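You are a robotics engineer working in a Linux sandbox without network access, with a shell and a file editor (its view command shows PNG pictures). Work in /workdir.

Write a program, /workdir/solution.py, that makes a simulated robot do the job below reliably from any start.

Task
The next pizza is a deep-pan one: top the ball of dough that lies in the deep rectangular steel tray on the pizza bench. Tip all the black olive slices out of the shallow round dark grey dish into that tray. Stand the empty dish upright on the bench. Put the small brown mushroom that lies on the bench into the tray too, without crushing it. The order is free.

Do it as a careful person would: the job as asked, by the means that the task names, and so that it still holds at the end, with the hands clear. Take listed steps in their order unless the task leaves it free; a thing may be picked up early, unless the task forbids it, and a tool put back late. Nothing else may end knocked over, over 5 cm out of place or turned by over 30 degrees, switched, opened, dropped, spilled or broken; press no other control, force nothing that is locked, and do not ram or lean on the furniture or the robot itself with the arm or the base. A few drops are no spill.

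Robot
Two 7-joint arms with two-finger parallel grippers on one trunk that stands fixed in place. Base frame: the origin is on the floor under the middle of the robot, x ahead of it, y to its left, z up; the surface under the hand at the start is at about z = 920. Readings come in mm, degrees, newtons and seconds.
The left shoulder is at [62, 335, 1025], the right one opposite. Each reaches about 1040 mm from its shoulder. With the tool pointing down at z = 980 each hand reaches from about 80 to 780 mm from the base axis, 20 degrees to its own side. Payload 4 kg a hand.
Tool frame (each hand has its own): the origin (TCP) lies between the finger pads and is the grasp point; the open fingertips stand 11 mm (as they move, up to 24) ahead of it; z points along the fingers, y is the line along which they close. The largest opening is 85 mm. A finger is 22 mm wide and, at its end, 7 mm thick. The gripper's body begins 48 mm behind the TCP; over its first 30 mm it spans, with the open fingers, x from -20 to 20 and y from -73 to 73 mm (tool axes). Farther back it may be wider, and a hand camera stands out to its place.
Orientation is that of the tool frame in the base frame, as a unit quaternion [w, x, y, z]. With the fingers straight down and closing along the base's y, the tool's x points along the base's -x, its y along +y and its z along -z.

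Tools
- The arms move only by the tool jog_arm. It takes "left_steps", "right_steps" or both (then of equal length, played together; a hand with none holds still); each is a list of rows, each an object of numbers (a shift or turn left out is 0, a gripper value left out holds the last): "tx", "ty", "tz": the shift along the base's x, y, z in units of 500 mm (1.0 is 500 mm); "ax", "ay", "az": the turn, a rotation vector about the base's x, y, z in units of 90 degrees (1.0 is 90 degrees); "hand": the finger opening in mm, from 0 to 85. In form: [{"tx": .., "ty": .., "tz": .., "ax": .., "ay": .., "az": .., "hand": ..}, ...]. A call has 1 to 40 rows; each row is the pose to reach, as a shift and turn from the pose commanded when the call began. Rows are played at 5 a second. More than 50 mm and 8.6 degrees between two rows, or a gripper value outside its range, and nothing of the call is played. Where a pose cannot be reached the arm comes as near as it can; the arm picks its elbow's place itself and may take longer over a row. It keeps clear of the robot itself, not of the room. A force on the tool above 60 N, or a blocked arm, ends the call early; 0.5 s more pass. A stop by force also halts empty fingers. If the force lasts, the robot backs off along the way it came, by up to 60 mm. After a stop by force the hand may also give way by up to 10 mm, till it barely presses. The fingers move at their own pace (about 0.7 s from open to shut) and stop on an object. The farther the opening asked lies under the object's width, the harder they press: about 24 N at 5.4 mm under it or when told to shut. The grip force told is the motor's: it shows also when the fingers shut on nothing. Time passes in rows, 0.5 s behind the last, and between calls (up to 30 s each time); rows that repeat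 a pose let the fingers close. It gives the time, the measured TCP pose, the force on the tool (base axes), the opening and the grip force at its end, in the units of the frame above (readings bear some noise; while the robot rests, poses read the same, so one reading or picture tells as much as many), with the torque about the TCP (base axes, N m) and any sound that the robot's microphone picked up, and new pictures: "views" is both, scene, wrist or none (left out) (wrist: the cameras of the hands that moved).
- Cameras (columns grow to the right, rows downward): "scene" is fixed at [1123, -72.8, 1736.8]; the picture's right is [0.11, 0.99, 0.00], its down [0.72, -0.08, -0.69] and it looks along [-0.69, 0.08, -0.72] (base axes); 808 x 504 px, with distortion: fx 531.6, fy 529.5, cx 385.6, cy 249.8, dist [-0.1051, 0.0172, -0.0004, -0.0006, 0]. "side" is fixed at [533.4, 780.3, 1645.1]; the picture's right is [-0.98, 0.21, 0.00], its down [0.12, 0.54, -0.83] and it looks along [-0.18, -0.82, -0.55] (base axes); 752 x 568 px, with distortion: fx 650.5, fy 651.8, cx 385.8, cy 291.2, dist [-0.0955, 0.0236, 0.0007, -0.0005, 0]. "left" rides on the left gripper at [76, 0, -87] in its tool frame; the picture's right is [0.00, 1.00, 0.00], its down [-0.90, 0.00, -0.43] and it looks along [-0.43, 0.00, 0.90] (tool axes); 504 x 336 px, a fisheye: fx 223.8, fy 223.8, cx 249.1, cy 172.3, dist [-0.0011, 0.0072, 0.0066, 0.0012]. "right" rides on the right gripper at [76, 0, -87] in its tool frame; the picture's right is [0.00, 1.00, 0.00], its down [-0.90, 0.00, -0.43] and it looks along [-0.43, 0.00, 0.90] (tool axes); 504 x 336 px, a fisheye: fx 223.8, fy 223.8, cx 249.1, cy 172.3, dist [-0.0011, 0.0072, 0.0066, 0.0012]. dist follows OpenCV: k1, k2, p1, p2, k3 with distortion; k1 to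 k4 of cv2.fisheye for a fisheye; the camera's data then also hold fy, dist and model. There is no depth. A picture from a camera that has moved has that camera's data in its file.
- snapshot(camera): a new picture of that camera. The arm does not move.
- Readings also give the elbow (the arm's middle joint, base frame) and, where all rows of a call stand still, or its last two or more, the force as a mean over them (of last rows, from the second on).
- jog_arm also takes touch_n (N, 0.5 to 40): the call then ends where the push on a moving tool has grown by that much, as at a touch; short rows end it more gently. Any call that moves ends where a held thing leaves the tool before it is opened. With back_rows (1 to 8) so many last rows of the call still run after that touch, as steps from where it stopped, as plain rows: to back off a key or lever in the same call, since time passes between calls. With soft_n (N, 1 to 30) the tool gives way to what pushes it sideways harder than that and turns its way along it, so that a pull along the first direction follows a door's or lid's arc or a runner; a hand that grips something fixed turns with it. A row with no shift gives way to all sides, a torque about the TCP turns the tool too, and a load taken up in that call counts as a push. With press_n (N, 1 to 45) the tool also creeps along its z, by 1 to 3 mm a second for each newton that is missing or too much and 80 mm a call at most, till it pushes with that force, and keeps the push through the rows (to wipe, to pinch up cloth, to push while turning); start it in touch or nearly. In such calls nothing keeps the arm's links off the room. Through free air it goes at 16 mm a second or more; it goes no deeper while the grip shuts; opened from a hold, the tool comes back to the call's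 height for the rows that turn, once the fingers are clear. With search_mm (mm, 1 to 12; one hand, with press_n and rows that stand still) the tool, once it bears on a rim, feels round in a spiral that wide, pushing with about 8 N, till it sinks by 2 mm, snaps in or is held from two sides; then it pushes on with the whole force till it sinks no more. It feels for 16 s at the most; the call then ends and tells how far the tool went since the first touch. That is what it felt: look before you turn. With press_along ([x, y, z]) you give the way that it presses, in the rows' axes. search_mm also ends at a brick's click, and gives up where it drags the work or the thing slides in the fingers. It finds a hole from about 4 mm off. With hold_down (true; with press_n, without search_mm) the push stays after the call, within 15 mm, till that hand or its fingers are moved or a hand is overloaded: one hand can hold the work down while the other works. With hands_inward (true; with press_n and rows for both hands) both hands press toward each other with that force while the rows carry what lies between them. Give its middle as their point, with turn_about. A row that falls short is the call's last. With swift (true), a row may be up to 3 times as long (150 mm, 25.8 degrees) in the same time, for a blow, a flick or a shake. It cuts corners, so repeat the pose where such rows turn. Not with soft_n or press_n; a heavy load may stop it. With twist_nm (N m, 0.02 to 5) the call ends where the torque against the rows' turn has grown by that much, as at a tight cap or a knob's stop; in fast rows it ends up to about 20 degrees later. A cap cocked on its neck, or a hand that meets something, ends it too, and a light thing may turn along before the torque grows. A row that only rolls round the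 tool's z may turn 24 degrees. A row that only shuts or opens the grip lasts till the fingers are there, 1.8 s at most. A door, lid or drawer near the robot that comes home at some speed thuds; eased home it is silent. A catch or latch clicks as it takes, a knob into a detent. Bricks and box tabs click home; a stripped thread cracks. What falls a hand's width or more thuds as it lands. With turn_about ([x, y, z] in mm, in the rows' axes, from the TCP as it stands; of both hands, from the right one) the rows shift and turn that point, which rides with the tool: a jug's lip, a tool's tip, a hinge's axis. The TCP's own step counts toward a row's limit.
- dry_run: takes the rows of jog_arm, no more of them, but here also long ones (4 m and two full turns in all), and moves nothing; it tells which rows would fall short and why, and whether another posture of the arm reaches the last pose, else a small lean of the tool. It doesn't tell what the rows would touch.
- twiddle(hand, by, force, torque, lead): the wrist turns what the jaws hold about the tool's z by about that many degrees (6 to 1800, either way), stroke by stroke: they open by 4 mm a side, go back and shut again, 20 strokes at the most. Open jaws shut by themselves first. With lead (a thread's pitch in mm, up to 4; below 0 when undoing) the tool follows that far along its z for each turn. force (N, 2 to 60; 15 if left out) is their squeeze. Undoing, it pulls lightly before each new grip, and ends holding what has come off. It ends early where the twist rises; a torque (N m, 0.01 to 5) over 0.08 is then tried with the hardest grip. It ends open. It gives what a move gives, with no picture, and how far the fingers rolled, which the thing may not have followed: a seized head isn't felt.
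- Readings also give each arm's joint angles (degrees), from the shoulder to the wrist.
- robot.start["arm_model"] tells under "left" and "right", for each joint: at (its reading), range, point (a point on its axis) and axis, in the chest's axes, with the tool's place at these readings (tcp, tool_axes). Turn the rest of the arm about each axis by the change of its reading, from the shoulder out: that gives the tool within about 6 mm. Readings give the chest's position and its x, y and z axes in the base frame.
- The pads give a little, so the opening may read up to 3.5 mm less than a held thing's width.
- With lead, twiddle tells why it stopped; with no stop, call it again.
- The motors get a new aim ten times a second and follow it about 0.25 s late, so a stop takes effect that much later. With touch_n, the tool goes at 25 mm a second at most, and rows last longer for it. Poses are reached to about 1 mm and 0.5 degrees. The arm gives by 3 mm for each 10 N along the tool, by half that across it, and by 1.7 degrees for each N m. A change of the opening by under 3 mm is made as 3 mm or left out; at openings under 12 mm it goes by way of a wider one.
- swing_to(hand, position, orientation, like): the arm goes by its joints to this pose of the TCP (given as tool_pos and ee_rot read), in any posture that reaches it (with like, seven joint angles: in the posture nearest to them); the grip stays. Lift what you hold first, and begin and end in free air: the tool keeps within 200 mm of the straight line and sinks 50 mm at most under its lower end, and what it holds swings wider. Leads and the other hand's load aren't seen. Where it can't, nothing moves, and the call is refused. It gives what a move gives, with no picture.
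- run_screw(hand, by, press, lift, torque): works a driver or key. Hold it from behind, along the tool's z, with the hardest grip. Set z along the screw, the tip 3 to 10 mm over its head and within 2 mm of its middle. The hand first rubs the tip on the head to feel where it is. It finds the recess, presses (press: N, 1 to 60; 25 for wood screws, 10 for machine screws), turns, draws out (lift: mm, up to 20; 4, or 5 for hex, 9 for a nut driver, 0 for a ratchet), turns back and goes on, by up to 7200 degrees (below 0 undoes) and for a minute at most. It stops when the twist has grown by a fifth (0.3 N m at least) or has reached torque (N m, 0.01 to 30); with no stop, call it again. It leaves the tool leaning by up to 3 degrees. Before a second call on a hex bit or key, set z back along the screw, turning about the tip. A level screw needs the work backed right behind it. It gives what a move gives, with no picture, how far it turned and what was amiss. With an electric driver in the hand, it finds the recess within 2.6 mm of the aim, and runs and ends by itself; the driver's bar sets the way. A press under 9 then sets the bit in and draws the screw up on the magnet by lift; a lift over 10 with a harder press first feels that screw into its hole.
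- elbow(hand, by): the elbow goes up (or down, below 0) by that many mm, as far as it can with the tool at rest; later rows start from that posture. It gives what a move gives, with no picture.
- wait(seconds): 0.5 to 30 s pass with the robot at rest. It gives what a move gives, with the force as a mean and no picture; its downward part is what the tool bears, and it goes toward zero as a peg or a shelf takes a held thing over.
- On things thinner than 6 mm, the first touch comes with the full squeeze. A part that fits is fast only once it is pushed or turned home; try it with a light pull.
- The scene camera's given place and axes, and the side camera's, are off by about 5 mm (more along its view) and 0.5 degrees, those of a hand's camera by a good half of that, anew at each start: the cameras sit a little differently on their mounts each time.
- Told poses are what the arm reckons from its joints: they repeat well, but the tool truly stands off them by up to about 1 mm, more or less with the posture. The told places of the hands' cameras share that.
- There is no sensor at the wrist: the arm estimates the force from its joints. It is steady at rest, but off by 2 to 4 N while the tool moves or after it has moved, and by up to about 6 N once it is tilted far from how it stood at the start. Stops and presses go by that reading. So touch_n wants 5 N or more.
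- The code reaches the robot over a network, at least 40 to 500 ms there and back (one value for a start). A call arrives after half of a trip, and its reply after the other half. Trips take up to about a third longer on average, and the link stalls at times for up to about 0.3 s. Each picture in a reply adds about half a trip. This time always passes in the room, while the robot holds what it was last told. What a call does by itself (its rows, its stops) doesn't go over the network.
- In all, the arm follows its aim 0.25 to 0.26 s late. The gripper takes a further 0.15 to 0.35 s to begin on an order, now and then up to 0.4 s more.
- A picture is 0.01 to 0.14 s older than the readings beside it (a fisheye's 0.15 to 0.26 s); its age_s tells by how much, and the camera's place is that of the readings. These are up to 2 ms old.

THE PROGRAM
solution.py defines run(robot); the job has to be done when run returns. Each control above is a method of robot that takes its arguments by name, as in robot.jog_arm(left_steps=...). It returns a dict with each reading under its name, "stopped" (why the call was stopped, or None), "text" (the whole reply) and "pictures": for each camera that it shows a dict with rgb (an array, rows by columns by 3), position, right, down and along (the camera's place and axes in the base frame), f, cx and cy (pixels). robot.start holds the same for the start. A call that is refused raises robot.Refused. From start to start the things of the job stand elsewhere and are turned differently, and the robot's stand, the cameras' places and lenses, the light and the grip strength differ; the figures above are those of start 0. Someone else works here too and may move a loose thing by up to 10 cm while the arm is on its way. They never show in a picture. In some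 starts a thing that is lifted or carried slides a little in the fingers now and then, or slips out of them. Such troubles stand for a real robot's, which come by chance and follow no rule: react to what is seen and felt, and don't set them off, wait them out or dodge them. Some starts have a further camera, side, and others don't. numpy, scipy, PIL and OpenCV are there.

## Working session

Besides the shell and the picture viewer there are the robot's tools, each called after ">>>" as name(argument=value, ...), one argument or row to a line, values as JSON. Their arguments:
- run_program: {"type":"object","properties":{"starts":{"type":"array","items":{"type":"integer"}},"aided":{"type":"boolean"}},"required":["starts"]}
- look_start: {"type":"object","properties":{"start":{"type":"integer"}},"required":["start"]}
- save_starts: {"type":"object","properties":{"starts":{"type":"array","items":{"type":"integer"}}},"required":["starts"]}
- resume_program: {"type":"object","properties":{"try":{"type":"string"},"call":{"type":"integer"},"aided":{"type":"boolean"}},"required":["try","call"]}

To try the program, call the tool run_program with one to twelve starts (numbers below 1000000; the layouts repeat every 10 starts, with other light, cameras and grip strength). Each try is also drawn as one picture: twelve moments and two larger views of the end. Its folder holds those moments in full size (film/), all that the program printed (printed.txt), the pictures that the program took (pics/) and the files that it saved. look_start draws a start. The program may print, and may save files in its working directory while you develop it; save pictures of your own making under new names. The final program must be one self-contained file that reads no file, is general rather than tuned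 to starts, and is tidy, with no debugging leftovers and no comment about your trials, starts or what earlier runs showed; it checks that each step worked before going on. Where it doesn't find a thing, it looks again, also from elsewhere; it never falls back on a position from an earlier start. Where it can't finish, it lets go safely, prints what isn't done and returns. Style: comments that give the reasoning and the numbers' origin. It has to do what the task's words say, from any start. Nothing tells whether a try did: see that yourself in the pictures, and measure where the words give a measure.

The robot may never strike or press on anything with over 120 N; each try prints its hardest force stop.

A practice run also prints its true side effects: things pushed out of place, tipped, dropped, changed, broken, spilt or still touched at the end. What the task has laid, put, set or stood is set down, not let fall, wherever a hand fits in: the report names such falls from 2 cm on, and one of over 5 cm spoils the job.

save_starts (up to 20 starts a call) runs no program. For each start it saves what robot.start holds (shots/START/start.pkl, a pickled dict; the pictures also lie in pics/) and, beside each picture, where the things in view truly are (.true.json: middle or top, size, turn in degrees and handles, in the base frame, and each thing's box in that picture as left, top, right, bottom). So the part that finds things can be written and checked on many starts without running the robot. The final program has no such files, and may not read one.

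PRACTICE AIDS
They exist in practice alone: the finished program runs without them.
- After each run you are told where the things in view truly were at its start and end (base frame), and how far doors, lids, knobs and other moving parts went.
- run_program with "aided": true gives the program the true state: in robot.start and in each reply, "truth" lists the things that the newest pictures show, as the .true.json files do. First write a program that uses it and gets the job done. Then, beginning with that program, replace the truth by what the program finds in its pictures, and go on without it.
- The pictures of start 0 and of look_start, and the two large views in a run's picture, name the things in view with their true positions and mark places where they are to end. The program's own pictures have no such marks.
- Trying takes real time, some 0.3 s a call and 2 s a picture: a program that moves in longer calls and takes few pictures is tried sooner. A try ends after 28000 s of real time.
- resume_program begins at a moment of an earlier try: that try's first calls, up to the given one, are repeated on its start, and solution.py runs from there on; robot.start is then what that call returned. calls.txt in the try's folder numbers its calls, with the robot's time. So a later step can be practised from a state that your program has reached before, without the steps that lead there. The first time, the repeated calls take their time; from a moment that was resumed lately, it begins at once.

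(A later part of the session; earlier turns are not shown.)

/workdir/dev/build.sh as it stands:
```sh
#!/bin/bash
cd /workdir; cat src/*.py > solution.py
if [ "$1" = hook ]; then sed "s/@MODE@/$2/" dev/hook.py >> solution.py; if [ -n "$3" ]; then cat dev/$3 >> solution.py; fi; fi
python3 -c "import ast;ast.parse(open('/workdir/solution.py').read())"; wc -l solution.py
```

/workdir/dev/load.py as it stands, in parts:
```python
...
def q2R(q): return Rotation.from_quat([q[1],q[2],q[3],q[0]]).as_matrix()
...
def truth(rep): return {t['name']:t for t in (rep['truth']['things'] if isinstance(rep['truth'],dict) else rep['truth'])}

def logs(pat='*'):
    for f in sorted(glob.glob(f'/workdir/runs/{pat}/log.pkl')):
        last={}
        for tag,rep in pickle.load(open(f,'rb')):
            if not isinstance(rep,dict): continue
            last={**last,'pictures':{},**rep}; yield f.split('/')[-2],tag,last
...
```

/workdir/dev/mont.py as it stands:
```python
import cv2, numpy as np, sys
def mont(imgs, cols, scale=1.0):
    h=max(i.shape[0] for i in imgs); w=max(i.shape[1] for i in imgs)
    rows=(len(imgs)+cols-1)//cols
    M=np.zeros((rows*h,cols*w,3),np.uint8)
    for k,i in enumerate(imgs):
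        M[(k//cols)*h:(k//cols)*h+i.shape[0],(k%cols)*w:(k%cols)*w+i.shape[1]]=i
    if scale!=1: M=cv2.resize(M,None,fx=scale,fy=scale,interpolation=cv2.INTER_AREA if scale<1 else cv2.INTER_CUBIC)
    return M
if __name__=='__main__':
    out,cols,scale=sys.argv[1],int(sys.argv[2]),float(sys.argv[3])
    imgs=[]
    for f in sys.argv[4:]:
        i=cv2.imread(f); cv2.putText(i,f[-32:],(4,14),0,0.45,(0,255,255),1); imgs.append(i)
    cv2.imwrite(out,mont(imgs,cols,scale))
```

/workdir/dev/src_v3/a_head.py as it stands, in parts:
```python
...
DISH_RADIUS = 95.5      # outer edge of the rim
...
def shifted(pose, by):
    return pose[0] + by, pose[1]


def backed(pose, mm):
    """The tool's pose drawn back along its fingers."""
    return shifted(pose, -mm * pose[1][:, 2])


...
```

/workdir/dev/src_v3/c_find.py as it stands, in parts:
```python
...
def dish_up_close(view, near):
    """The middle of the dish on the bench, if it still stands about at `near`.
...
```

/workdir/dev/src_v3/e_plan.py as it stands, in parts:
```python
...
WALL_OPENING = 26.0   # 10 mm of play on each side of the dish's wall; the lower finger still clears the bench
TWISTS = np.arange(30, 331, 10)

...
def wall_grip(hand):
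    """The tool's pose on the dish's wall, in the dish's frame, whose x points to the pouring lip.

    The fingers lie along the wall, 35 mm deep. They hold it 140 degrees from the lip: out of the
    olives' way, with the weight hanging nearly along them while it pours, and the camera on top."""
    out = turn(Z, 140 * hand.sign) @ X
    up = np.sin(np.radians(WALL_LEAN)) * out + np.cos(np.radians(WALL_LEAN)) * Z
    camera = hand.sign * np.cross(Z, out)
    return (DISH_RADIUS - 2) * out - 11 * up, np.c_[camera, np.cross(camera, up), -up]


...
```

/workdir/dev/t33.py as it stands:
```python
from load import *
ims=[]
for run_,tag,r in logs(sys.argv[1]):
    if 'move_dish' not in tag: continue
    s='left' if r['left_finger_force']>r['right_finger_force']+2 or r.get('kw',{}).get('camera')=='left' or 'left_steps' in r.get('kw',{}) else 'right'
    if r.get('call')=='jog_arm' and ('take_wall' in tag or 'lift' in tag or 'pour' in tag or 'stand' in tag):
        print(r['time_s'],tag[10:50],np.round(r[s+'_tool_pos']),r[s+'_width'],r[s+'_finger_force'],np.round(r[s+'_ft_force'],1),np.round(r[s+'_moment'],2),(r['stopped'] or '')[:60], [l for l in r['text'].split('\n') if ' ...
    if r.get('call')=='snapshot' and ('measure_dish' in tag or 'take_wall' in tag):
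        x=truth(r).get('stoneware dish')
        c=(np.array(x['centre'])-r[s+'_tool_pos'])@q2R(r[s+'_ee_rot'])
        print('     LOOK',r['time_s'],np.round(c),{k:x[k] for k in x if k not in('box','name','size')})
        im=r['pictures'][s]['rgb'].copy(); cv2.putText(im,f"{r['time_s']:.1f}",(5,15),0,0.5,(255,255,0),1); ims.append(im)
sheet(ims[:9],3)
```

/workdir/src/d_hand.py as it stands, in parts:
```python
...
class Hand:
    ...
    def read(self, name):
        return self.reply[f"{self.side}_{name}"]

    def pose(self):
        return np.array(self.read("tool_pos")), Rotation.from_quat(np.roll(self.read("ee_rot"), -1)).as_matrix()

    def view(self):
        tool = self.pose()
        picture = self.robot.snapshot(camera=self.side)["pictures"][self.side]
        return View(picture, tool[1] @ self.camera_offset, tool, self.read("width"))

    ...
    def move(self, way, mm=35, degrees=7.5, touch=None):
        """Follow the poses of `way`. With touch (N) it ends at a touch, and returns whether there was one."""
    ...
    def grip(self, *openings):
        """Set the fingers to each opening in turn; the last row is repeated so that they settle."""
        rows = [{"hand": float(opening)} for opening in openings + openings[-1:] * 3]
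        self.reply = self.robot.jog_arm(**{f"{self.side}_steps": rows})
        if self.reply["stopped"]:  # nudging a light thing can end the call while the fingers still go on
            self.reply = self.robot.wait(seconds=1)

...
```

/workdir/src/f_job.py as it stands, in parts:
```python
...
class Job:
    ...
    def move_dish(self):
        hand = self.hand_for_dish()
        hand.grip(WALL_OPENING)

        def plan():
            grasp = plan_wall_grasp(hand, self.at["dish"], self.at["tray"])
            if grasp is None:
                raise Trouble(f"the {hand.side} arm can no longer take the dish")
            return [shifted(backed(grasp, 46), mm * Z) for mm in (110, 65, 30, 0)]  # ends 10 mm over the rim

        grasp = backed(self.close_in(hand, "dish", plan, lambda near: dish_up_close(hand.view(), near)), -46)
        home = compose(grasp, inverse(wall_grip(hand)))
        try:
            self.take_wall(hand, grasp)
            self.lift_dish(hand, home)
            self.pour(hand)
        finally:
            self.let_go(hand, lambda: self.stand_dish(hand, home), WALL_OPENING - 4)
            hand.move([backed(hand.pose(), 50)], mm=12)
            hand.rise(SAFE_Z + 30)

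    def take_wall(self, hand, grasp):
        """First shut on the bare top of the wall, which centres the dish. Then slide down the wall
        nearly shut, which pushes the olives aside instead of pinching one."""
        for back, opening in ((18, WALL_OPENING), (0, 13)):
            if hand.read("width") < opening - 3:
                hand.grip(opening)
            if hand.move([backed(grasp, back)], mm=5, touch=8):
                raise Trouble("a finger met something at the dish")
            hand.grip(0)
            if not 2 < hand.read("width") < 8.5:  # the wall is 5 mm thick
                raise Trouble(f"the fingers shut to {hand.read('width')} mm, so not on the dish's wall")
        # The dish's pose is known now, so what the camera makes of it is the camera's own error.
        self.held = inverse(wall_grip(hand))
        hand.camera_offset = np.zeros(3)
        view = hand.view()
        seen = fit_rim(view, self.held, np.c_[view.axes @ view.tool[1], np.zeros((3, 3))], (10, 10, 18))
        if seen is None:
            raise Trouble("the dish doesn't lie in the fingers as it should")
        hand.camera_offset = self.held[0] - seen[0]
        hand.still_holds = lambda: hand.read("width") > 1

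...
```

View /workdir/v/a.png

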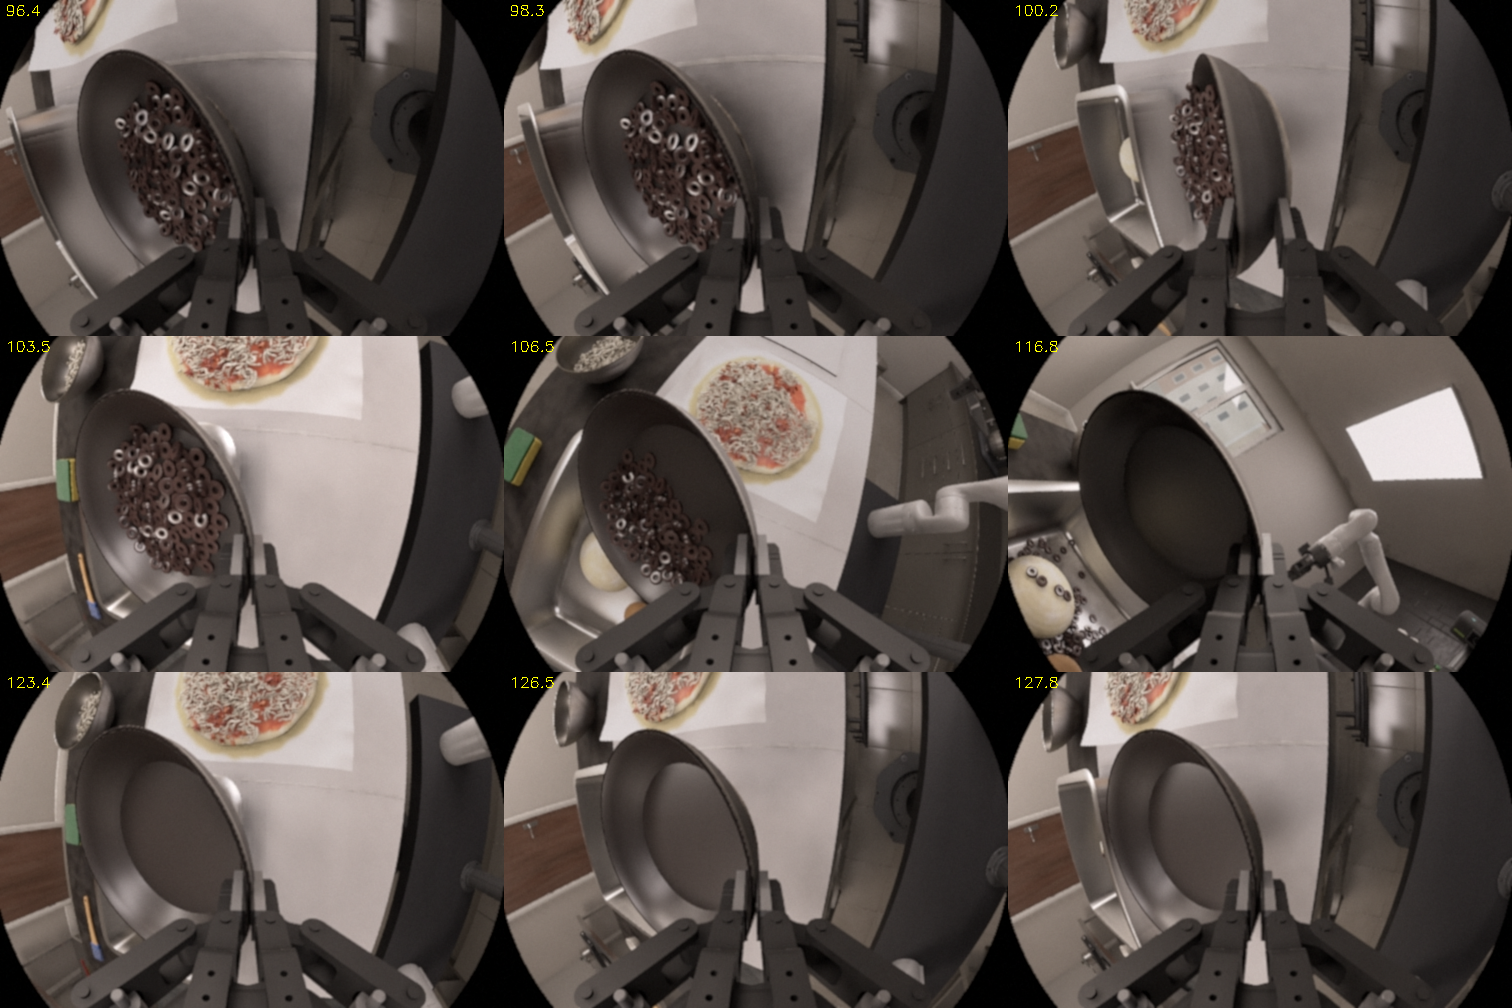

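```bash
cd /workdir/dev; cat > t34.py <<'EOF'
from load import *
cur=None
for run_,tag,r in logs(sys.argv[1]):
    if 'move_dish' not in tag: continue
    s='left' if r['left_finger_force']>r['right_finger_force']+2 or r.get('kw',{}).get('camera')=='left' or 'left_steps' in r.get('kw',{}) else 'right'
    if r.get('call')=='snapshot' and ('measure_dish' in tag or 'take_wall' in tag):
        x=truth(r).get('stoneware dish') if r.get('truth') else None
        if run_!=cur: print('\n'+run_,s[0],r[s+'_finger_force'],end=' '); cur=run_; c0=None
        if not x: print(r[s+'_width'],end=' '); continue
        c=(np.array(x['centre'])-r[s+'_tool_pos'])@q2R(r[s+'_ee_rot'])
        if c0 is None: c0=c
        d=np.round(c-c0).astype(int)
        print(f"{r[s+'_width']}({d[0]},{d[1]},{d[2]})",end=' ')
    if r.get('call')=='jog_arm' and 'lift_dish' in tag: print(f"W{-r[s+'_ft_force'][2]}",end=' ')
EOF
python3 t34.py '0[23][0345689]_*' | cut -c1-210
```

```text
023_start1 r 42.4 4.4(0,0,0) 4.4(0,0,0) 4.4(0,0,0) 4.4(-1,0,0) 4.4(1,1,-1) 4.4(0,0,1) 4.4(0,0,1) 4.4(1,0,1) 4.4(0,0,1) 
023_start3 l 30.9 4.7(0,0,0) 4.7(0,0,0) 4.7(0,0,0) 4.7(0,0,-1) 4.7(-1,-1,-2) 4.7(-1,-1,0) 4.7(-1,0,1) 4.7(-2,0,0) 4.7(-1,0,0) 
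023_start7 l 23.2 4.9(0,0,0) 4.9(0,-1,0) 4.9(0,0,1) 4.9(-1,-2,1) 5.7(0,-5,-8) 4.9(0,0,2) 4.9(-1,0,1) 4.9(0,0,1) 4.9(0,0,1) 
023_start8 r 20.7 4.5(0,0,0) 4.8(1,0,1) 4.8(0,1,0) 4.5(1,2,-1) 5.1(4,4,-10) 4.8(-1,1,0) 4.5(0,0,2) 4.5(-1,0,1) 4.5(-1,1,1) 
024_start0 r 22.5 5.6(0,0,0) 5.6(0,-1,0) 5.6(0,0,0) 5.6(-3,-1,0) 6.4(-4,3,-8) 5.6(-7,-2,0) 5.6(-8,-2,1) 5.6(-8,-2,1) 5.6(-8,-2,0) 
024_start2 l 38.9 4.4(0,0,0) 4.8(-1,1,0) 4.1(-3,-1,1) 4.1(-2,-1,1) 4.4(-3,-3,-3) 3.6(-6,-2,2) 3.6(-6,-2,2) 3.6(-6,-1,2) 3.6(-6,-2,2) 
024_start4 l 29.3 6.4(0,0,0) 5.9(0,-1,0) 5.9(-1,0,0) 5.9(0,0,0) 5.9(-4,-3,-3) 5.3(-7,-1,4) 5.3(-6,-2,2) 5.3(-6,-2,2) 5.3(-6,-2,2) 
024_start5 l 20.9 4.8(0,0,0) 3.2(-1,-4,4) 3.2(-3,-3,7) 3.2(-3,-5,5) 3.2(-1,-6,1) 3.2(-6,-3,6) 3.2(-6,-2,8) 3.2(-6,-3,7) 3.2(-6,-3,6) 
024_start6 l 19.0 4.9(0,0,0) 4.9(0,0,1) 4.9(0,0,0) 4.9(0,0,0) 5.6(-1,-3,-7) 4.9(0,0,1) 4.9(0,0,0) 4.9(0,0,1) 4.9(0,0,1) 
024_start9 l 32.3 4.3(0,0,0) 4.3(0,1,1) 4.3(1,0,0) 4.0(-1,-2,1) 4.0(-10,-5,-1) 4.0(-8,-3,3) 4.0(-9,-2,3) 4.0(-8,-2,3) 4.0(-8,-2,3) 
025_start10 r 20.5 6.0(0,0,0) 6.0(0,-1,0) 6.0(0,0,0) 6.0(-4,-1,0) 6.8(-7,2,-10) 6.0(-14,-4,0) 6.0(-14,-3,-1) 6.0(-14,-3,0) 6.0(-14,-4,-1) 
025_start11 r 41.9 4.3(0,0,0) 4.3(1,-1,1) 4.0(-1,0,3) 4.0(-1,0,3) 4.0(-2,3,-1) 3.1(-2,1,4) 3.1(-1,2,4) 3.1(-2,2,2) 3.1(-1,2,3) 
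025_start12 l 20.7 4.3(0,0,0) 3.6(0,-2,2) 3.3(-1,-3,3) 3.3(-1,-3,3) 3.3(-1,-5,0) 3.3(-2,-3,4) 3.3(0,-2,3) 3.3(-1,-3,3) 3.3(0,-1,3) 
025_start13 l 36.0 4.6(0,0,0) 4.6(0,0,0) 4.6(0,1,0) 4.6(0,0,0) 4.6(1,0,0) 4.6(0,0,0) 4.6(-1,0,-1) 4.6(0,-1,-1) 4.6(0,0,0) 
025_start14 l 30.6 6.0(0,0,0) 4.8(1,-3,2) 4.8(0,-1,4) 4.8(-3,-3,3) 4.8(-3,-4,0) 4.0(-5,-2,5) 4.0(-4,-2,3) 4.0(-4,-3,3) 4.0(-3,-4,3) 
025_start15 l 37.0 4.4(0,0,0) 4.4(0,1,0) 4.4(-1,0,0) 4.4(-1,1,-1) 4.4(-1,0,-1) 4.4(0,0,-2) 4.4(0,0,0) 4.4(-1,0,-1) 4.4(0,0,-1) 
025_start16 l 22.6 4.4(0,0,0) 4.4(0,0,-1) 4.4(-1,0,0) 4.4(1,0,-1) 5.2(-1,-2,-6) 4.4(-1,0,0) 4.4(-1,1,1) 4.4(-1,0,0) 4.4(-1,-1,0) 
025_start17 l 25.6 4.3(0,0,0) 4.3(0,0,1) 4.3(-1,0,1) 4.3(-1,0,1) 4.3(-2,-3,-3) 4.0(-2,-1,3) 4.0(-2,-1,2) 4.0(-2,-1,1) 4.0(-2,-1,1) 
025_start18 r 19.2 4.3(0,0,0) 4.3(1,0,0) 4.3(0,0,-1) 4.3(1,1,-2) 5.3(1,4,-8) 4.3(0,0,0) 4.3(-1,0,1) 4.3(-1,1,1) 4.3(-1,1,1) 
025_start19 l 32.0 4.4(0,0,0) 4.4(-1,-1,0) 4.4(-1,1,1) 4.4(-1,-1,1) 4.4(-1,-1,-1) 3.6(-8,-2,3) 3.6(-8,-2,3) 3.6(-9,-3,3) 3.6(-8,-3,3) 
026_start20 r 26.7 6.0(0,0,0) W6.3 6.0(0,0,0) W6.6 6.0(0,0,0) 6.0(0,0,0) 6.0(-1,0,0) 6.0(0,0,-1) 5.5(-5,-1,4) 4.4(-3,-1,21) 4.4(-3,-2,20) 4.4(-4,-2,21) 
026_start21 r 24.6 4.4(0,0,0) W-0.7 3.6(-1,1,3) W4.2 3.6(0,1,2) 3.6(-1,2,3) 3.6(-2,2,3) 3.6(-11,4,0) 3.2(-15,3,5) 3.2(-14,3,3) 3.2(-13,3,4) 3.2(-14,3,3) 
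026_start22 l 35.0 5.6(0,0,0) W0.7 5.6(0,0,0) W2.9 5.6(-1,0,1) 5.6(-2,-1,1) 5.6(-3,0,0) 5.6(-4,-2,-1) 5.6(-2,-1,0) 5.2(-2,-1,0) 5.2(-2,-1,0) 5.2(-1,0,0) 
026_start23 l 31.3 4.5(0,0,0) W3.2 4.5(0,0,0) W3.0 4.5(0,0,1) 3.2(-2,-3,3) 3.2(-1,-3,2) 3.2(-4,-3,-1) 3.2(-6,-2,3) 3.2(-5,-2,3) 3.2(-6,-3,2) 3.2(-6,-4,3) 
026_start24 l 41.6 5.9(0,0,0) W4.0 5.9(0,-1,0) W5.0 5.9(1,0,0) 5.9(0,0,1) 5.9(0,0,0) 5.9(0,0,-1) 5.9(0,0,0) 5.9(0,0,0) 5.9(0,-1,1) 5.9(0,-1,-1) 
026_start25 l 35.2 4.6(0,0,0) W6.8 4.6(0,0,0) W5.3 4.6(1,0,0) 4.6(1,0,0) 4.6(0,-1,0) 4.6(-1,-1,-1) 4.6(0,0,1) 4.6(1,0,1) 4.6(1,0,0) 4.6(0,-1,0) 
026_start26 l 25.4 4.4(0,0,0) W5.9 4.4(1,0,1) W6.4 4.4(-1,0,1) 4.4(0,0,-1) 4.4(-1,1,0) 4.7(-4,-4,-5) 4.4(-4,0,1) 4.4(-4,1,1) 4.4(-5,0,1) 4.4(-5,0,1) 
026_start27 l 37.5 4.5(0,0,0) W3.7 4.5(0,0,1) W3.1 4.5(0,0,1) 4.5(-1,-1,-1) 4.5(-1,0,-1) 4.5(-2,-2,0) 4.5(-1,-1,0) 4.5(-1,-1,1) 4.5(0,0,0) 4.5(0,0,0) 
026_start28 r 38.9 4.3(0,0,0) W9.6 4.3(0,0,1) W9.8 4.3(0,0,-1) 4.3(-1,0,0) 4.3(0,0,0) 4.3(-3,2,-4) 3.6(-8,1,1) 3.3(-8,3,4) 3.3(-6,3,3) 3.3(-8,3,3) 
026_start29 l 31.6 4.5(0,0,0) W5.3 4.5(0,1,0) W6.0 3.6(1,-2,1) 3.6(1,-1,1) 3.3(0,-4,1) 3.3(0,-4,-1) 3.3(-7,-3,6) 3.3(-7,-3,7) 3.3(-7,-3,7) 3.3(-6,-3,6) 
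030_start30 r 28.0 5.5(0,0,0) W5.4 5.5(0,0,1) W6.3 5.5(0,0,1) 5.5(0,-1,1) 5.5(-2,0,1) 6.0(-3,2,-5) 5.3(-10,-2,2) 4.1(-8,1,3) 4.1(-8,1,2) 4.1(-8,1,3) 
030_start31 r 30.0 4.4(0,0,0) W8.0 4.4(0,0,0) W6.1 4.4(0,0,1) 4.4(0,0,0) 4.4(1,0,-1) 4.4(1,1,-1) 4.4(0,0,1) 4.4(0,0,-1) 4.4(0,1,0) 4.4(-1,1,-1) 
030_start32 l 23.3 4.3(0,0,0) W5.1 4.3(0,0,1) W6.3 4.3(0,1,0) 4.3(0,0,-1) 4.3(1,0,0) 4.3(-2,-2,-5) 3.1(-12,-2,3) 3.1(-12,-2,3) 3.1(-12,-2,3) 3.1(-11,-2,4) 
030_start33 l 23.5 4.4(0,0,0) W5.9 4.4(0,1,0) W6.2 4.4(0,0,-1) 4.4(0,1,-1) 4.4(0,1,0) 4.7(-1,-2,-5) 4.4(0,0,0) 4.4(-2,0,0) 4.4(-1,0,-1) 4.4(-1,0,-1) 
030_start34 l 30.5 5.4(0,0,0) W4.4 5.4(-1,0,1) W5.0 5.4(0,0,0) 5.4(0,-1,-1) 5.4(-2,-1,-1) 5.4(-1,-1,-2) 5.4(-2,0,-1) 5.4(0,1,1) 5.4(-1,-1,0) 5.4(-1,0,-1) 
030_start35 l 21.0 4.7(0,0,0) W3.9 4.7(0,0,0) W2.6 14.4(-2,22,31) 3.1(-2,-4,5) 3.1(-2,-3,6) 3.1(-3,-5,4) 3.1(-3,-3,6) 5.1(-6,2,19) 5.1(-6,3,20) 5.5(-6,5,20) 
030_start36 l 29.1 4.4(0,0,0) W3.7 4.4(0,-1,0) W4.2 4.4(0,0,0) 4.4(0,0,1) 4.4(0,0,0) 4.8(0,-2,-1) 4.4(0,1,1) 4.4(0,0,0) 4.4(0,-1,0) 4.4(0,-1,0) 
030_start37 l 23.2 4.7(0,0,0) W4.4 4.7(0,0,1) W4.1 4.7(0,0,0) 4.7(1,0,1) 4.7(-1,-1,0) 5.6(-1,-3,-6) 3.7(-6,-3,3) 3.7(-5,-3,3) 3.7(-5,-4,2) 3.7(-5,-3,3) 
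030_start38 r 19.3 4.3(0,0,0) W4.7 7.2(-1,-6,10) W6.0 8.1(-1,-7,17) 4.3(-2,0,13) 3.2(-2,4,8) 3.2(-3,5,4) 3.5(-8,2,12) 4.9(-7,-2,16) 5.2(-7,-3,18) 5.2(-8,-4,18) 
030_start39 l 37.0 4.4(0,0,0) W6.6 4.4(0,0,-2) W5.5 4.1(0,0,2) 3.6(0,-2,2) 3.2(-1,-3,2) 3.2(-4,-5,-1) 3.2(-3,-2,3) 3.2(-2,-2,3) 3.2(-2,-1,3) 3.2(-2,-2,3) 
```

```bash
cd /workdir; grep -n -E " (9[4-9]|10[0-4])\.[0-9]" runs/030_start35/calls.txt | cut -c1-150 | head -20; cat > dev/e4.py <<'EOF'

def run(robot):
    def things(r):
        t = r['truth']; return {x['name']: x for x in (t['things'] if isinstance(t, dict) else t)}
    for i in range(8):
        r = robot.snapshot(camera='left'); x = things(r).get('stoneware dish', {})
        r = robot.wait(seconds=0.5)
        print(r['time_s'], r['left_width'], r['left_finger_force'], x.get('centre'), x.get('tilt'))
EOF
cat src/*.py dev/e4.py > solution.py
```

```text
83:83 94.6 s jog_arm
84:84 96.4 s jog_arm
85:85 96.4 s snapshot
86:86 96.6 s snapshot
87:87 96.7 s snapshot
88:88 96.8 s snapshot
89:89 98.3 s jog_arm
90:90 98.3 s snapshot
91:91 100.2 s jog_arm
92:92 100.2 s snapshot
93:93 100.3 s snapshot
94:94 100.4 s snapshot
95:95 100.5 s snapshot
96:96 103.5 s jog_arm
97:97 103.6 s snapshot
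98:98 103.7 s snapshot
99:99 103.8 s snapshot
100:100 103.9 s snapshot
```

>>> resume_program(
  try="030_start35",
  call=91,
  aided=true,
)

```text
start 35: the program ran to its end; ended at 109 s after 16 calls; force stops 0; side effects: olive dish is still touched; picture: runs/031_start35/film.png
truly, at the start (base frame, mm): stoneware dish middle [400.0, -63.0, 943.0], turned 90.0 degrees; dough tray middle [660.0, 20.0, 970.0], turned 90.0 degrees; pizza bench top [677.0, -310.0, 920.0], turned 90.0 degrees; mushroom middle [481.0, 229.0, 942.0], turned 111.0 degrees
truly, at the end (base frame, mm): stoneware dish middle [403.0, -63.0, 1046.0], turned 90.0 degrees; dough tray middle [660.0, 20.0, 970.0], turned 90.0 degrees; pizza bench top [677.0, -310.0, 920.0], turned 90.0 degrees; mushroom middle [611.0, 80.0, 946.0], turned -179.0 degrees; baking paper middle [565.0, -353.0, 924.0], its own corners [[732.0, -515.0, 971.0], [733.0, -197.0, 970.0], [388.0, -178.0, 920.0], [388.0, -526.0, 921.0]], 100% lying open; pizza middle [568.0, -348.0, 923.0]; pepper strip middle [591.0, -465.0, 929.0]; dough ball middle [690.0, 20.0, 944.0]
truly, parts that move: kitchen scale tare button slides from 0 (shut) to 2 (open) mm: -0 at the start, -0 to -0 on the way, -0 at the end; top bench unit drawer slides from 0 (shut) to 475 (open) mm: 0 at the start, 0 to 0 on the way, 0 at the end
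101.3 10.9 21.8 [399.0, -61.0, 1036.0] 20
102.4 10.9 22.6 [403.0, -63.0, 1046.0] 14
103.6 10.9 22.5 [403.0, -63.0, 1046.0] 14
104.7 10.9 22.8 [403.0, -63.0, 1046.0] 14
105.8 10.9 23.0 [403.0, -63.0, 1046.0] 14
107.0 10.9 22.5 [403.0, -63.0, 1046.0] 14
108.1 10.9 22.5 [403.0, -63.0, 1046.0] 14
109.3 10.9 23.0 [403.0, -63.0, 1046.0] 13
```

```bash
cd /workdir && python3 - <<'EOF'
def sub(path, old, new):
    s = open(path).read(); assert s.count(old) == 1, (path, old); open(path, 'w').write(s.replace(old, new))
sub('src/e_plan.py', '''TWISTS = np.arange''', '''WALL_DEPTH = 40.0     # of the fingertips below the rim: the deeper, the less the dish's weight pries them apart
TWISTS = np.arange''')
sub('src/e_plan.py', 'The fingers lie along the wall, 35 mm deep. They hold it', 'The fingers lie along the wall. They hold it')
sub('src/e_plan.py', '(DISH_RADIUS - 2) * out - 11 * up,', '(DISH_RADIUS - 2) * out - (WALL_DEPTH - 24) * up,')
sub('src/f_job.py', 'return [shifted(backed(grasp, 46), mm * Z) for mm in (110, 65, 30, 0)]  # ends 10 mm over the rim', 'return [shifted(backed(grasp, off_the_rim), mm * Z) for mm in (110, 65, 30, 0)]')
sub('src/f_job.py', 'lambda near: dish_up_close(hand.view(), near)), -46)', 'lambda near: dish_up_close(hand.view(), near)), -off_the_rim)')
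sub('src/f_job.py', '''        hand.grip(WALL_OPENING)

        def plan():''', '''        hand.grip(WALL_OPENING)
        off_the_rim = WALL_DEPTH + 11

        def plan():''')
sub('src/f_job.py', 'hand.move([backed(hand.pose(), 50)], mm=12)', 'hand.move([backed(hand.pose(), off_the_rim)], mm=12)')
sub('src/f_job.py', '((18, WALL_OPENING), (0, 13))', '((WALL_DEPTH - 17, WALL_OPENING), (0, 13))')
EOF
dev/build.sh hook
```

```text
1067 solution.py
```

>>> run_program(
  starts=[35,38,20,5,12,10],
  aided=true,
)

```text
start 35: the program ran to its end; ended at 142 s after 125 calls; force stops 0; side effects: none; picture: runs/032_start35/film.png
truly, at the start (base frame, mm): stoneware dish middle [400.0, -63.0, 943.0], turned 90.0 degrees; dough tray middle [660.0, 20.0, 970.0], turned 90.0 degrees; pizza bench top [677.0, -310.0, 920.0], turned 90.0 degrees; mushroom middle [481.0, 229.0, 942.0], turned 111.0 degrees
truly, at the end (base frame, mm): stoneware dish middle [406.0, -64.0, 943.0], turned 94.0 degrees; dough tray middle [660.0, 20.0, 970.0], turned 90.0 degrees; pizza bench top [677.0, -310.0, 920.0], turned 90.0 degrees; mushroom middle [612.0, 80.0, 946.0], turned -179.0 degrees; sauce ladle middle [365.0, 510.0, 950.0], turned 98.0 degrees; serving spoon middle [455.0, 500.0, 931.0], turned 93.0 degrees; kitchen scale tare button middle [549.0, 470.0, 939.0], slid to -0.0 (shut 0.0, open 2.0); baking paper middle [565.0, -353.0, 924.0], its own corners [[732.0, -515.0, 971.0], [733.0, -197.0, 970.0], [388.0, -178.0, 920.0], [388.0, -526.0, 921.0]], 100% lying open; pizza middle [568.0, -348.0, 923.0]; pepper strip middle [591.0, -465.0, 929.0]; kitchen scale middle [635.0, 525.0, 929.0], turned -90.0 degrees
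truly, parts that move: kitchen scale tare button slides from 0 (shut) to 2 (open) mm: -0 at the start, -0 to -0 on the way, -0 at the end; top bench unit drawer slides from 0 (shut) to 475 (open) mm: 0 at the start, 0 to 0 on the way, 0 at the end
Done: finding the tray with the dough
Done: putting the mushroom into the tray
Done: emptying the dish into the tray and standing it back
Done: taking the left hand away
Done: taking the right hand away

start 38: the program ran to its end; ended at 171 s after 130 calls; force stops 0; side effects: none; picture: runs/032_start38/film.png
truly, at the start (base frame, mm): stoneware dish middle [400.0, -113.0, 943.0], turned 90.0 degrees; dough tray middle [660.0, -30.0, 970.0], turned 90.0 degrees; pizza bench top [677.0, -360.0, 920.0], turned 90.0 degrees; mushroom middle [434.0, 214.0, 942.0], turned -161.0 degrees
truly, at the end (base frame, mm): stoneware dish middle [406.0, -109.0, 943.0], turned 91.0 degrees; dough tray middle [660.0, -30.0, 970.0], turned 90.0 degrees; pizza bench top [677.0, -360.0, 920.0], turned 90.0 degrees; mushroom middle [609.0, 29.0, 946.0], turned -71.0 degrees; sauce ladle middle [365.0, 460.0, 950.0], turned 98.0 degrees; serving spoon middle [455.0, 450.0, 931.0], turned 93.0 degrees; kitchen scale tare button middle [549.0, 420.0, 939.0], slid to -0.0 (shut 0.0, open 2.0); baking paper middle [565.0, -403.0, 924.0], its own corners [[732.0, -565.0, 971.0], [733.0, -247.0, 970.0], [388.0, -228.0, 920.0], [388.0, -576.0, 921.0]], 100% lying open; pizza middle [568.0, -398.0, 923.0]; pepper strip middle [591.0, -515.0, 929.0]; kitchen scale middle [635.0, 475.0, 929.0], turned -90.0 degrees
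truly, parts that move: kitchen scale tare button slides from 0 (shut) to 2 (open) mm: -0 at the start, -0 to -0 on the way, -0 at the end; top bench unit drawer slides from 0 (shut) to 475 (open) mm: 0 at the start, 0 to 0 on the way, 0 at the end
Done: finding the tray with the dough
Done: putting the mushroom into the tray
Done: emptying the dish into the tray and standing it back
Done: taking the left hand away
Done: taking the right hand away

start 20: the program ran to its end; ended at 185 s after 121 calls; force stops 0; side effects: none; picture: runs/032_start20/film.png
truly, at the start (base frame, mm): stoneware dish middle [376.0, -92.0, 943.0], turned 98.0 degrees; dough tray middle [660.0, -30.0, 970.0], turned 90.0 degrees; pizza bench top [677.0, -360.0, 920.0], turned 90.0 degrees; mushroom middle [316.0, 215.0, 942.0], turned -165.0 degrees
truly, at the end (base frame, mm): stoneware dish middle [381.0, -94.0, 943.0], turned 91.0 degrees; dough tray middle [660.0, -30.0, 970.0], turned 90.0 degrees; pizza bench top [677.0, -360.0, 920.0], turned 90.0 degrees; mushroom middle [605.0, 32.0, 946.0], turned -68.0 degrees; sauce ladle middle [365.0, 460.0, 950.0], turned 98.0 degrees; serving spoon middle [455.0, 450.0, 931.0], turned 93.0 degrees; kitchen scale tare button middle [549.0, 420.0, 939.0], slid to -0.0 (shut 0.0, open 2.0); baking paper middle [565.0, -403.0, 924.0], its own corners [[732.0, -565.0, 971.0], [733.0, -247.0, 970.0], [388.0, -228.0, 920.0], [388.0, -576.0, 921.0]], 100% lying open; pizza middle [568.0, -398.0, 923.0]; pepper strip middle [591.0, -515.0, 929.0]; kitchen scale middle [635.0, 475.0, 929.0], turned -90.0 degrees
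truly, parts that move: kitchen scale tare button slides from 0 (shut) to 2 (open) mm: -0 at the start, -0 to -0 on the way, -0 at the end; top bench unit drawer slides from 0 (shut) to 475 (open) mm: 0 at the start, 0 to 0 on the way, 0 at the end
Done: finding the tray with the dough
Done: putting the mushroom into the tray
Done: emptying the dish into the tray and standing it back
Done: taking the left hand away
Done: taking the right hand away

start 5: the program ran to its end; ended at 165 s after 127 calls; force stops 0; side effects: none; picture: runs/032_start5/film.png
truly, at the start (base frame, mm): stoneware dish middle [400.0, -63.0, 943.0], turned 90.0 degrees; dough tray middle [660.0, 20.0, 970.0], turned 90.0 degrees; pizza bench top [677.0, -310.0, 920.0], turned 90.0 degrees; mushroom middle [481.0, 229.0, 942.0], turned 111.0 degrees; baking paper middle [565.0, -353.0, 924.0], its own corners [[732.0, -515.0, 971.0], [733.0, -197.0, 970.0], [388.0, -178.0, 920.0], [388.0, -526.0, 921.0]], 100% lying open; pizza middle [568.0, -348.0, 923.0]; pepper strip middle [591.0, -465.0, 929.0]; top bench unit drawer middle [528.0, -290.0, 744.0], slid to 0.0 (shut 0.0, open 475.0)
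truly, at the end (base frame, mm): stoneware dish middle [398.0, -64.0, 943.0], turned 90.0 degrees; dough tray middle [660.0, 20.0, 970.0], turned 90.0 degrees; pizza bench top [677.0, -310.0, 920.0], turned 90.0 degrees; mushroom middle [635.0, 90.0, 946.0], turned 124.0 degrees; sauce ladle middle [365.0, 510.0, 950.0], turned 98.0 degrees; serving spoon middle [455.0, 500.0, 931.0], turned 93.0 degrees; kitchen scale tare button middle [549.0, 470.0, 939.0], slid to -0.0 (shut 0.0, open 2.0); baking paper middle [565.0, -353.0, 924.0], its own corners [[732.0, -515.0, 971.0], [733.0, -197.0, 970.0], [388.0, -178.0, 920.0], [388.0, -526.0, 921.0]], 100% lying open; pizza middle [568.0, -348.0, 923.0]; pepper strip middle [591.0, -465.0, 929.0]; kitchen scale middle [635.0, 525.0, 929.0], turned -90.0 degrees
truly, parts that move: top bench unit drawer slides from 0 (shut) to 475 (open) mm: 0 at the start, 0 to 0 on the way, 0 at the end; kitchen scale tare button slides from 0 (shut) to 2 (open) mm: -0 at the start, -0 to -0 on the way, -0 at the end
Done: finding the tray with the dough
Done: putting the mushroom into the tray
Done: emptying the dish into the tray and standing it back
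Done: taking the left hand away
Done: taking the right hand away

start 12: the program ran to its end; ended at 154 s after 119 calls; force stops 0; side effects: none; picture: runs/032_start12/film.png
truly, at the start (base frame, mm): stoneware dish middle [450.0, -63.0, 943.0], turned 90.0 degrees; dough tray middle [710.0, 20.0, 970.0], turned 90.0 degrees; pizza bench top [727.0, -310.0, 920.0], turned 90.0 degrees; mushroom middle [639.0, 264.0, 942.0], turned -174.0 degrees
truly, at the end (base frame, mm): stoneware dish middle [449.0, -54.0, 943.0], turned 94.0 degrees; dough tray middle [710.0, 20.0, 970.0], turned 90.0 degrees; pizza bench top [727.0, -310.0, 920.0], turned 90.0 degrees; mushroom middle [660.0, 84.0, 946.0], turned 111.0 degrees; sauce ladle middle [415.0, 510.0, 950.0], turned 98.0 degrees; serving spoon middle [505.0, 500.0, 931.0], turned 93.0 degrees; kitchen scale tare button middle [599.0, 470.0, 939.0], slid to -0.0 (shut 0.0, open 2.0); baking paper middle [615.0, -353.0, 924.0], its own corners [[782.0, -515.0, 971.0], [783.0, -197.0, 970.0], [438.0, -178.0, 920.0], [438.0, -526.0, 921.0]], 100% lying open; pizza middle [618.0, -348.0, 923.0]; pepper strip middle [641.0, -465.0, 929.0]
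truly, parts that move: kitchen scale tare button slides from 0 (shut) to 2 (open) mm: -0 at the start, -0 to -0 on the way, -0 at the end; top bench unit drawer slides from 0 (shut) to 475 (open) mm: 0 at the start, 0 to 0 on the way, 0 at the end
Done: finding the tray with the dough
Done: putting the mushroom into the tray
Done: emptying the dish into the tray and standing it back
Done: taking the left hand away
Done: taking the right hand away

start 10: the program ran to its end; ended at 142 s after 122 calls; force stops 0; side effects: none; picture: runs/032_start10/film.png
truly, at the start (base frame, mm): stoneware dish middle [376.0, -92.0, 943.0], turned 98.0 degrees; dough tray middle [660.0, -30.0, 970.0], turned 90.0 degrees; pizza bench top [677.0, -360.0, 920.0], turned 90.0 degrees; mushroom middle [316.0, 215.0, 942.0], turned -165.0 degrees
truly, at the end (base frame, mm): stoneware dish middle [375.0, -92.0, 943.0], turned 94.0 degrees; dough tray middle [660.0, -30.0, 970.0], turned 90.0 degrees; pizza bench top [677.0, -360.0, 920.0], turned 90.0 degrees; mushroom middle [635.0, 46.0, 946.0], turned -126.0 degrees; sauce ladle middle [365.0, 460.0, 950.0], turned 98.0 degrees; serving spoon middle [455.0, 450.0, 931.0], turned 93.0 degrees; kitchen scale tare button middle [549.0, 420.0, 939.0], slid to -0.0 (shut 0.0, open 2.0); baking paper middle [565.0, -403.0, 924.0], its own corners [[732.0, -565.0, 971.0], [733.0, -246.0, 970.0], [388.0, -228.0, 920.0], [388.0, -576.0, 921.0]], 100% lying open; pizza middle [568.0, -398.0, 923.0]; pepper strip middle [591.0, -514.0, 929.0]; kitchen scale middle [635.0, 475.0, 929.0], turned -90.0 degrees
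truly, parts that move: kitchen scale tare button slides from 0 (shut) to 2 (open) mm: -0 at the start, -0 to -0 on the way, -0 at the end; top bench unit drawer slides from 0 (shut) to 475 (open) mm: 0 at the start, 0 to 0 on the way, 0 at the end
Done: finding the tray with the dough
Done: putting the mushroom into the tray
Done: emptying the dish into the tray and standing it back
Done: taking the left hand away
Done: taking the right hand away
```

```bash
cd /workdir/dev; python3 t34.py '032_*' | cut -c1-210; echo; for s in 35 38 20 5 12 10; do python3 t33.py 032_start$s | grep take_wall | tail -3 | cut -c1-140; done
```

```text
032_start10 r 20.0 6.8(0,0,0) W6.5 6.8(1,0,2) W6.9 6.8(1,-1,2) 6.8(0,0,2) 6.8(-2,-1,2) 6.8(-6,2,-2) 6.8(-10,-1,3) 6.4(-11,-1,4) 6.4(-12,-1,4) 6.4(-12,-1,4) 
032_start12 l 22.1 5.6(0,0,0) W6.2 5.3(-1,1,2) W5.0 5.3(0,1,2) 5.0(-1,-1,4) 4.3(-2,-2,6) 3.6(-6,-6,1) 3.3(-7,-4,8) 3.3(-7,-4,7) 3.3(-6,-4,8) 3.3(-6,-4,7) 
032_start20 r 26.5 6.9(0,0,0) W6.2 6.4(1,-1,0) W6.6 6.9(0,-1,1) 6.9(-2,-1,2) 6.9(-1,0,0) 6.4(-5,0,0) 5.3(-11,0,5) 5.3(-11,0,6) 5.3(-11,0,5) 5.3(-10,1,5) 
032_start35 l 21.7 5.1(0,0,0) W3.9 5.1(1,1,2) W6.5 5.1(-2,-1,10) 3.9(-2,-2,6) 3.9(-3,-2,5) 3.9(-13,-5,3) 4.3(-20,-3,5) 4.3(-20,-3,6) 4.3(-20,-3,6) 4.3(-20,-4,6) 
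032_start38 r 20.1 5.2(0,0,0) W5.8 5.2(0,1,0) W6.0 5.2(0,0,0) 5.2(-1,0,0) 5.2(-1,1,0) 4.9(-1,0,-1) 4.9(-6,2,2) 4.3(-8,3,5) 4.1(-7,3,6) 4.1(-7,3,5) 
032_start5 l 21.2 5.1(0,0,0) W5.2 5.1(1,1,1) W3.3 5.1(1,1,2) 5.1(0,1,1) 5.1(-1,0,1) 5.1(0,0,0) 5.1(0,0,1) 5.1(0,1,2) 5.1(0,1,1) 5.1(0,1,1) 

85.2 take_wall/grip [304. -59. 972.] 12.9 0.1 [0.9 0.9 1.8] [0.08 0.09 0.01]  []
86.8 take_wall/move [315. -59. 950.] 12.9 0.0 [ 0.4  1.3 -0.4] [-0.08 -0.11  0.05]  []
88.5 take_wall/grip [315. -59. 951.] 5.1 21.7 [-0.9  0.9  0. ] [-0.07 -0.47 -0.13]  []
105.5 take_wall/grip [ 303. -111.  972.] 12.8 0.0 [ 0.1  0.3 -1.2] [-0.04  0.01 -0.03]  []
107.2 take_wall/move [ 314. -112.  951.] 12.8 0.1 [ 0.   0.8 -1.6] [ 0.   -0.03  0.03]  []
109.0 take_wall/grip [ 315. -111.  951.] 5.2 20.1 [-1.   1.5 -0.8] [-0.13 -0.25  0.18]  []
109.6 take_wall/grip [283. -92. 971.] 12.9 0.1 [ 0.4 -0.2 -0.2] [ 0.19  0.02 -0.14]  []
111.5 take_wall/move [294. -92. 951.] 12.9 0.0 [-1.3  0.4  1.2] [ 0.09 -0.09  0.04]  []
113.5 take_wall/grip [294. -92. 951.] 6.9 26.5 [-2.   0.1  0.4] [ 0.02 -0.32 -0.18]  []
100.5 take_wall/grip [302. -61. 971.] 12.8 0.0 [-0.7 -0.6  1.2] [ 0.05 -0.02 -0.18]  []
102.2 take_wall/move [314. -61. 951.] 12.8 0.1 [-0.4 -0.2  2.6] [ 0.07  0.18 -0.24]  []
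104.1 take_wall/grip [313. -61. 951.] 5.1 21.2 [-1.1 -0.5  2.6] [ 0.03 -0.24 -0.09]  []
87.5 take_wall/grip [352. -66. 971.] 12.9 0.1 [ 1.1  0.6 -0.5] [0.03 0.29 0.15]  []
89.2 take_wall/move [364. -67. 951.] 12.9 0.1 [ 0.7 -0.6  0.2] [0.06 0.25 0.27]  []
91.1 take_wall/grip [364. -67. 951.] 5.6 22.1 [-0.9 -0.3 -0.4] [ 0.03 -0.01  0.35]  []
84.7 take_wall/grip [281. -90. 971.] 12.8 0.0 [ 0.2 -1.5 -0.1] [-0.03  0.18  0.45]  []
86.2 take_wall/move [291. -90. 951.] 12.8 0.2 [ 1.1 -2.4 -0.8] [0.06 0.05 0.3 ]  []
87.8 take_wall/grip [291. -90. 952.] 6.8 20.0 [ 0.  -4.3 -1. ] [ 0.32 -0.21  0.17]  []
```

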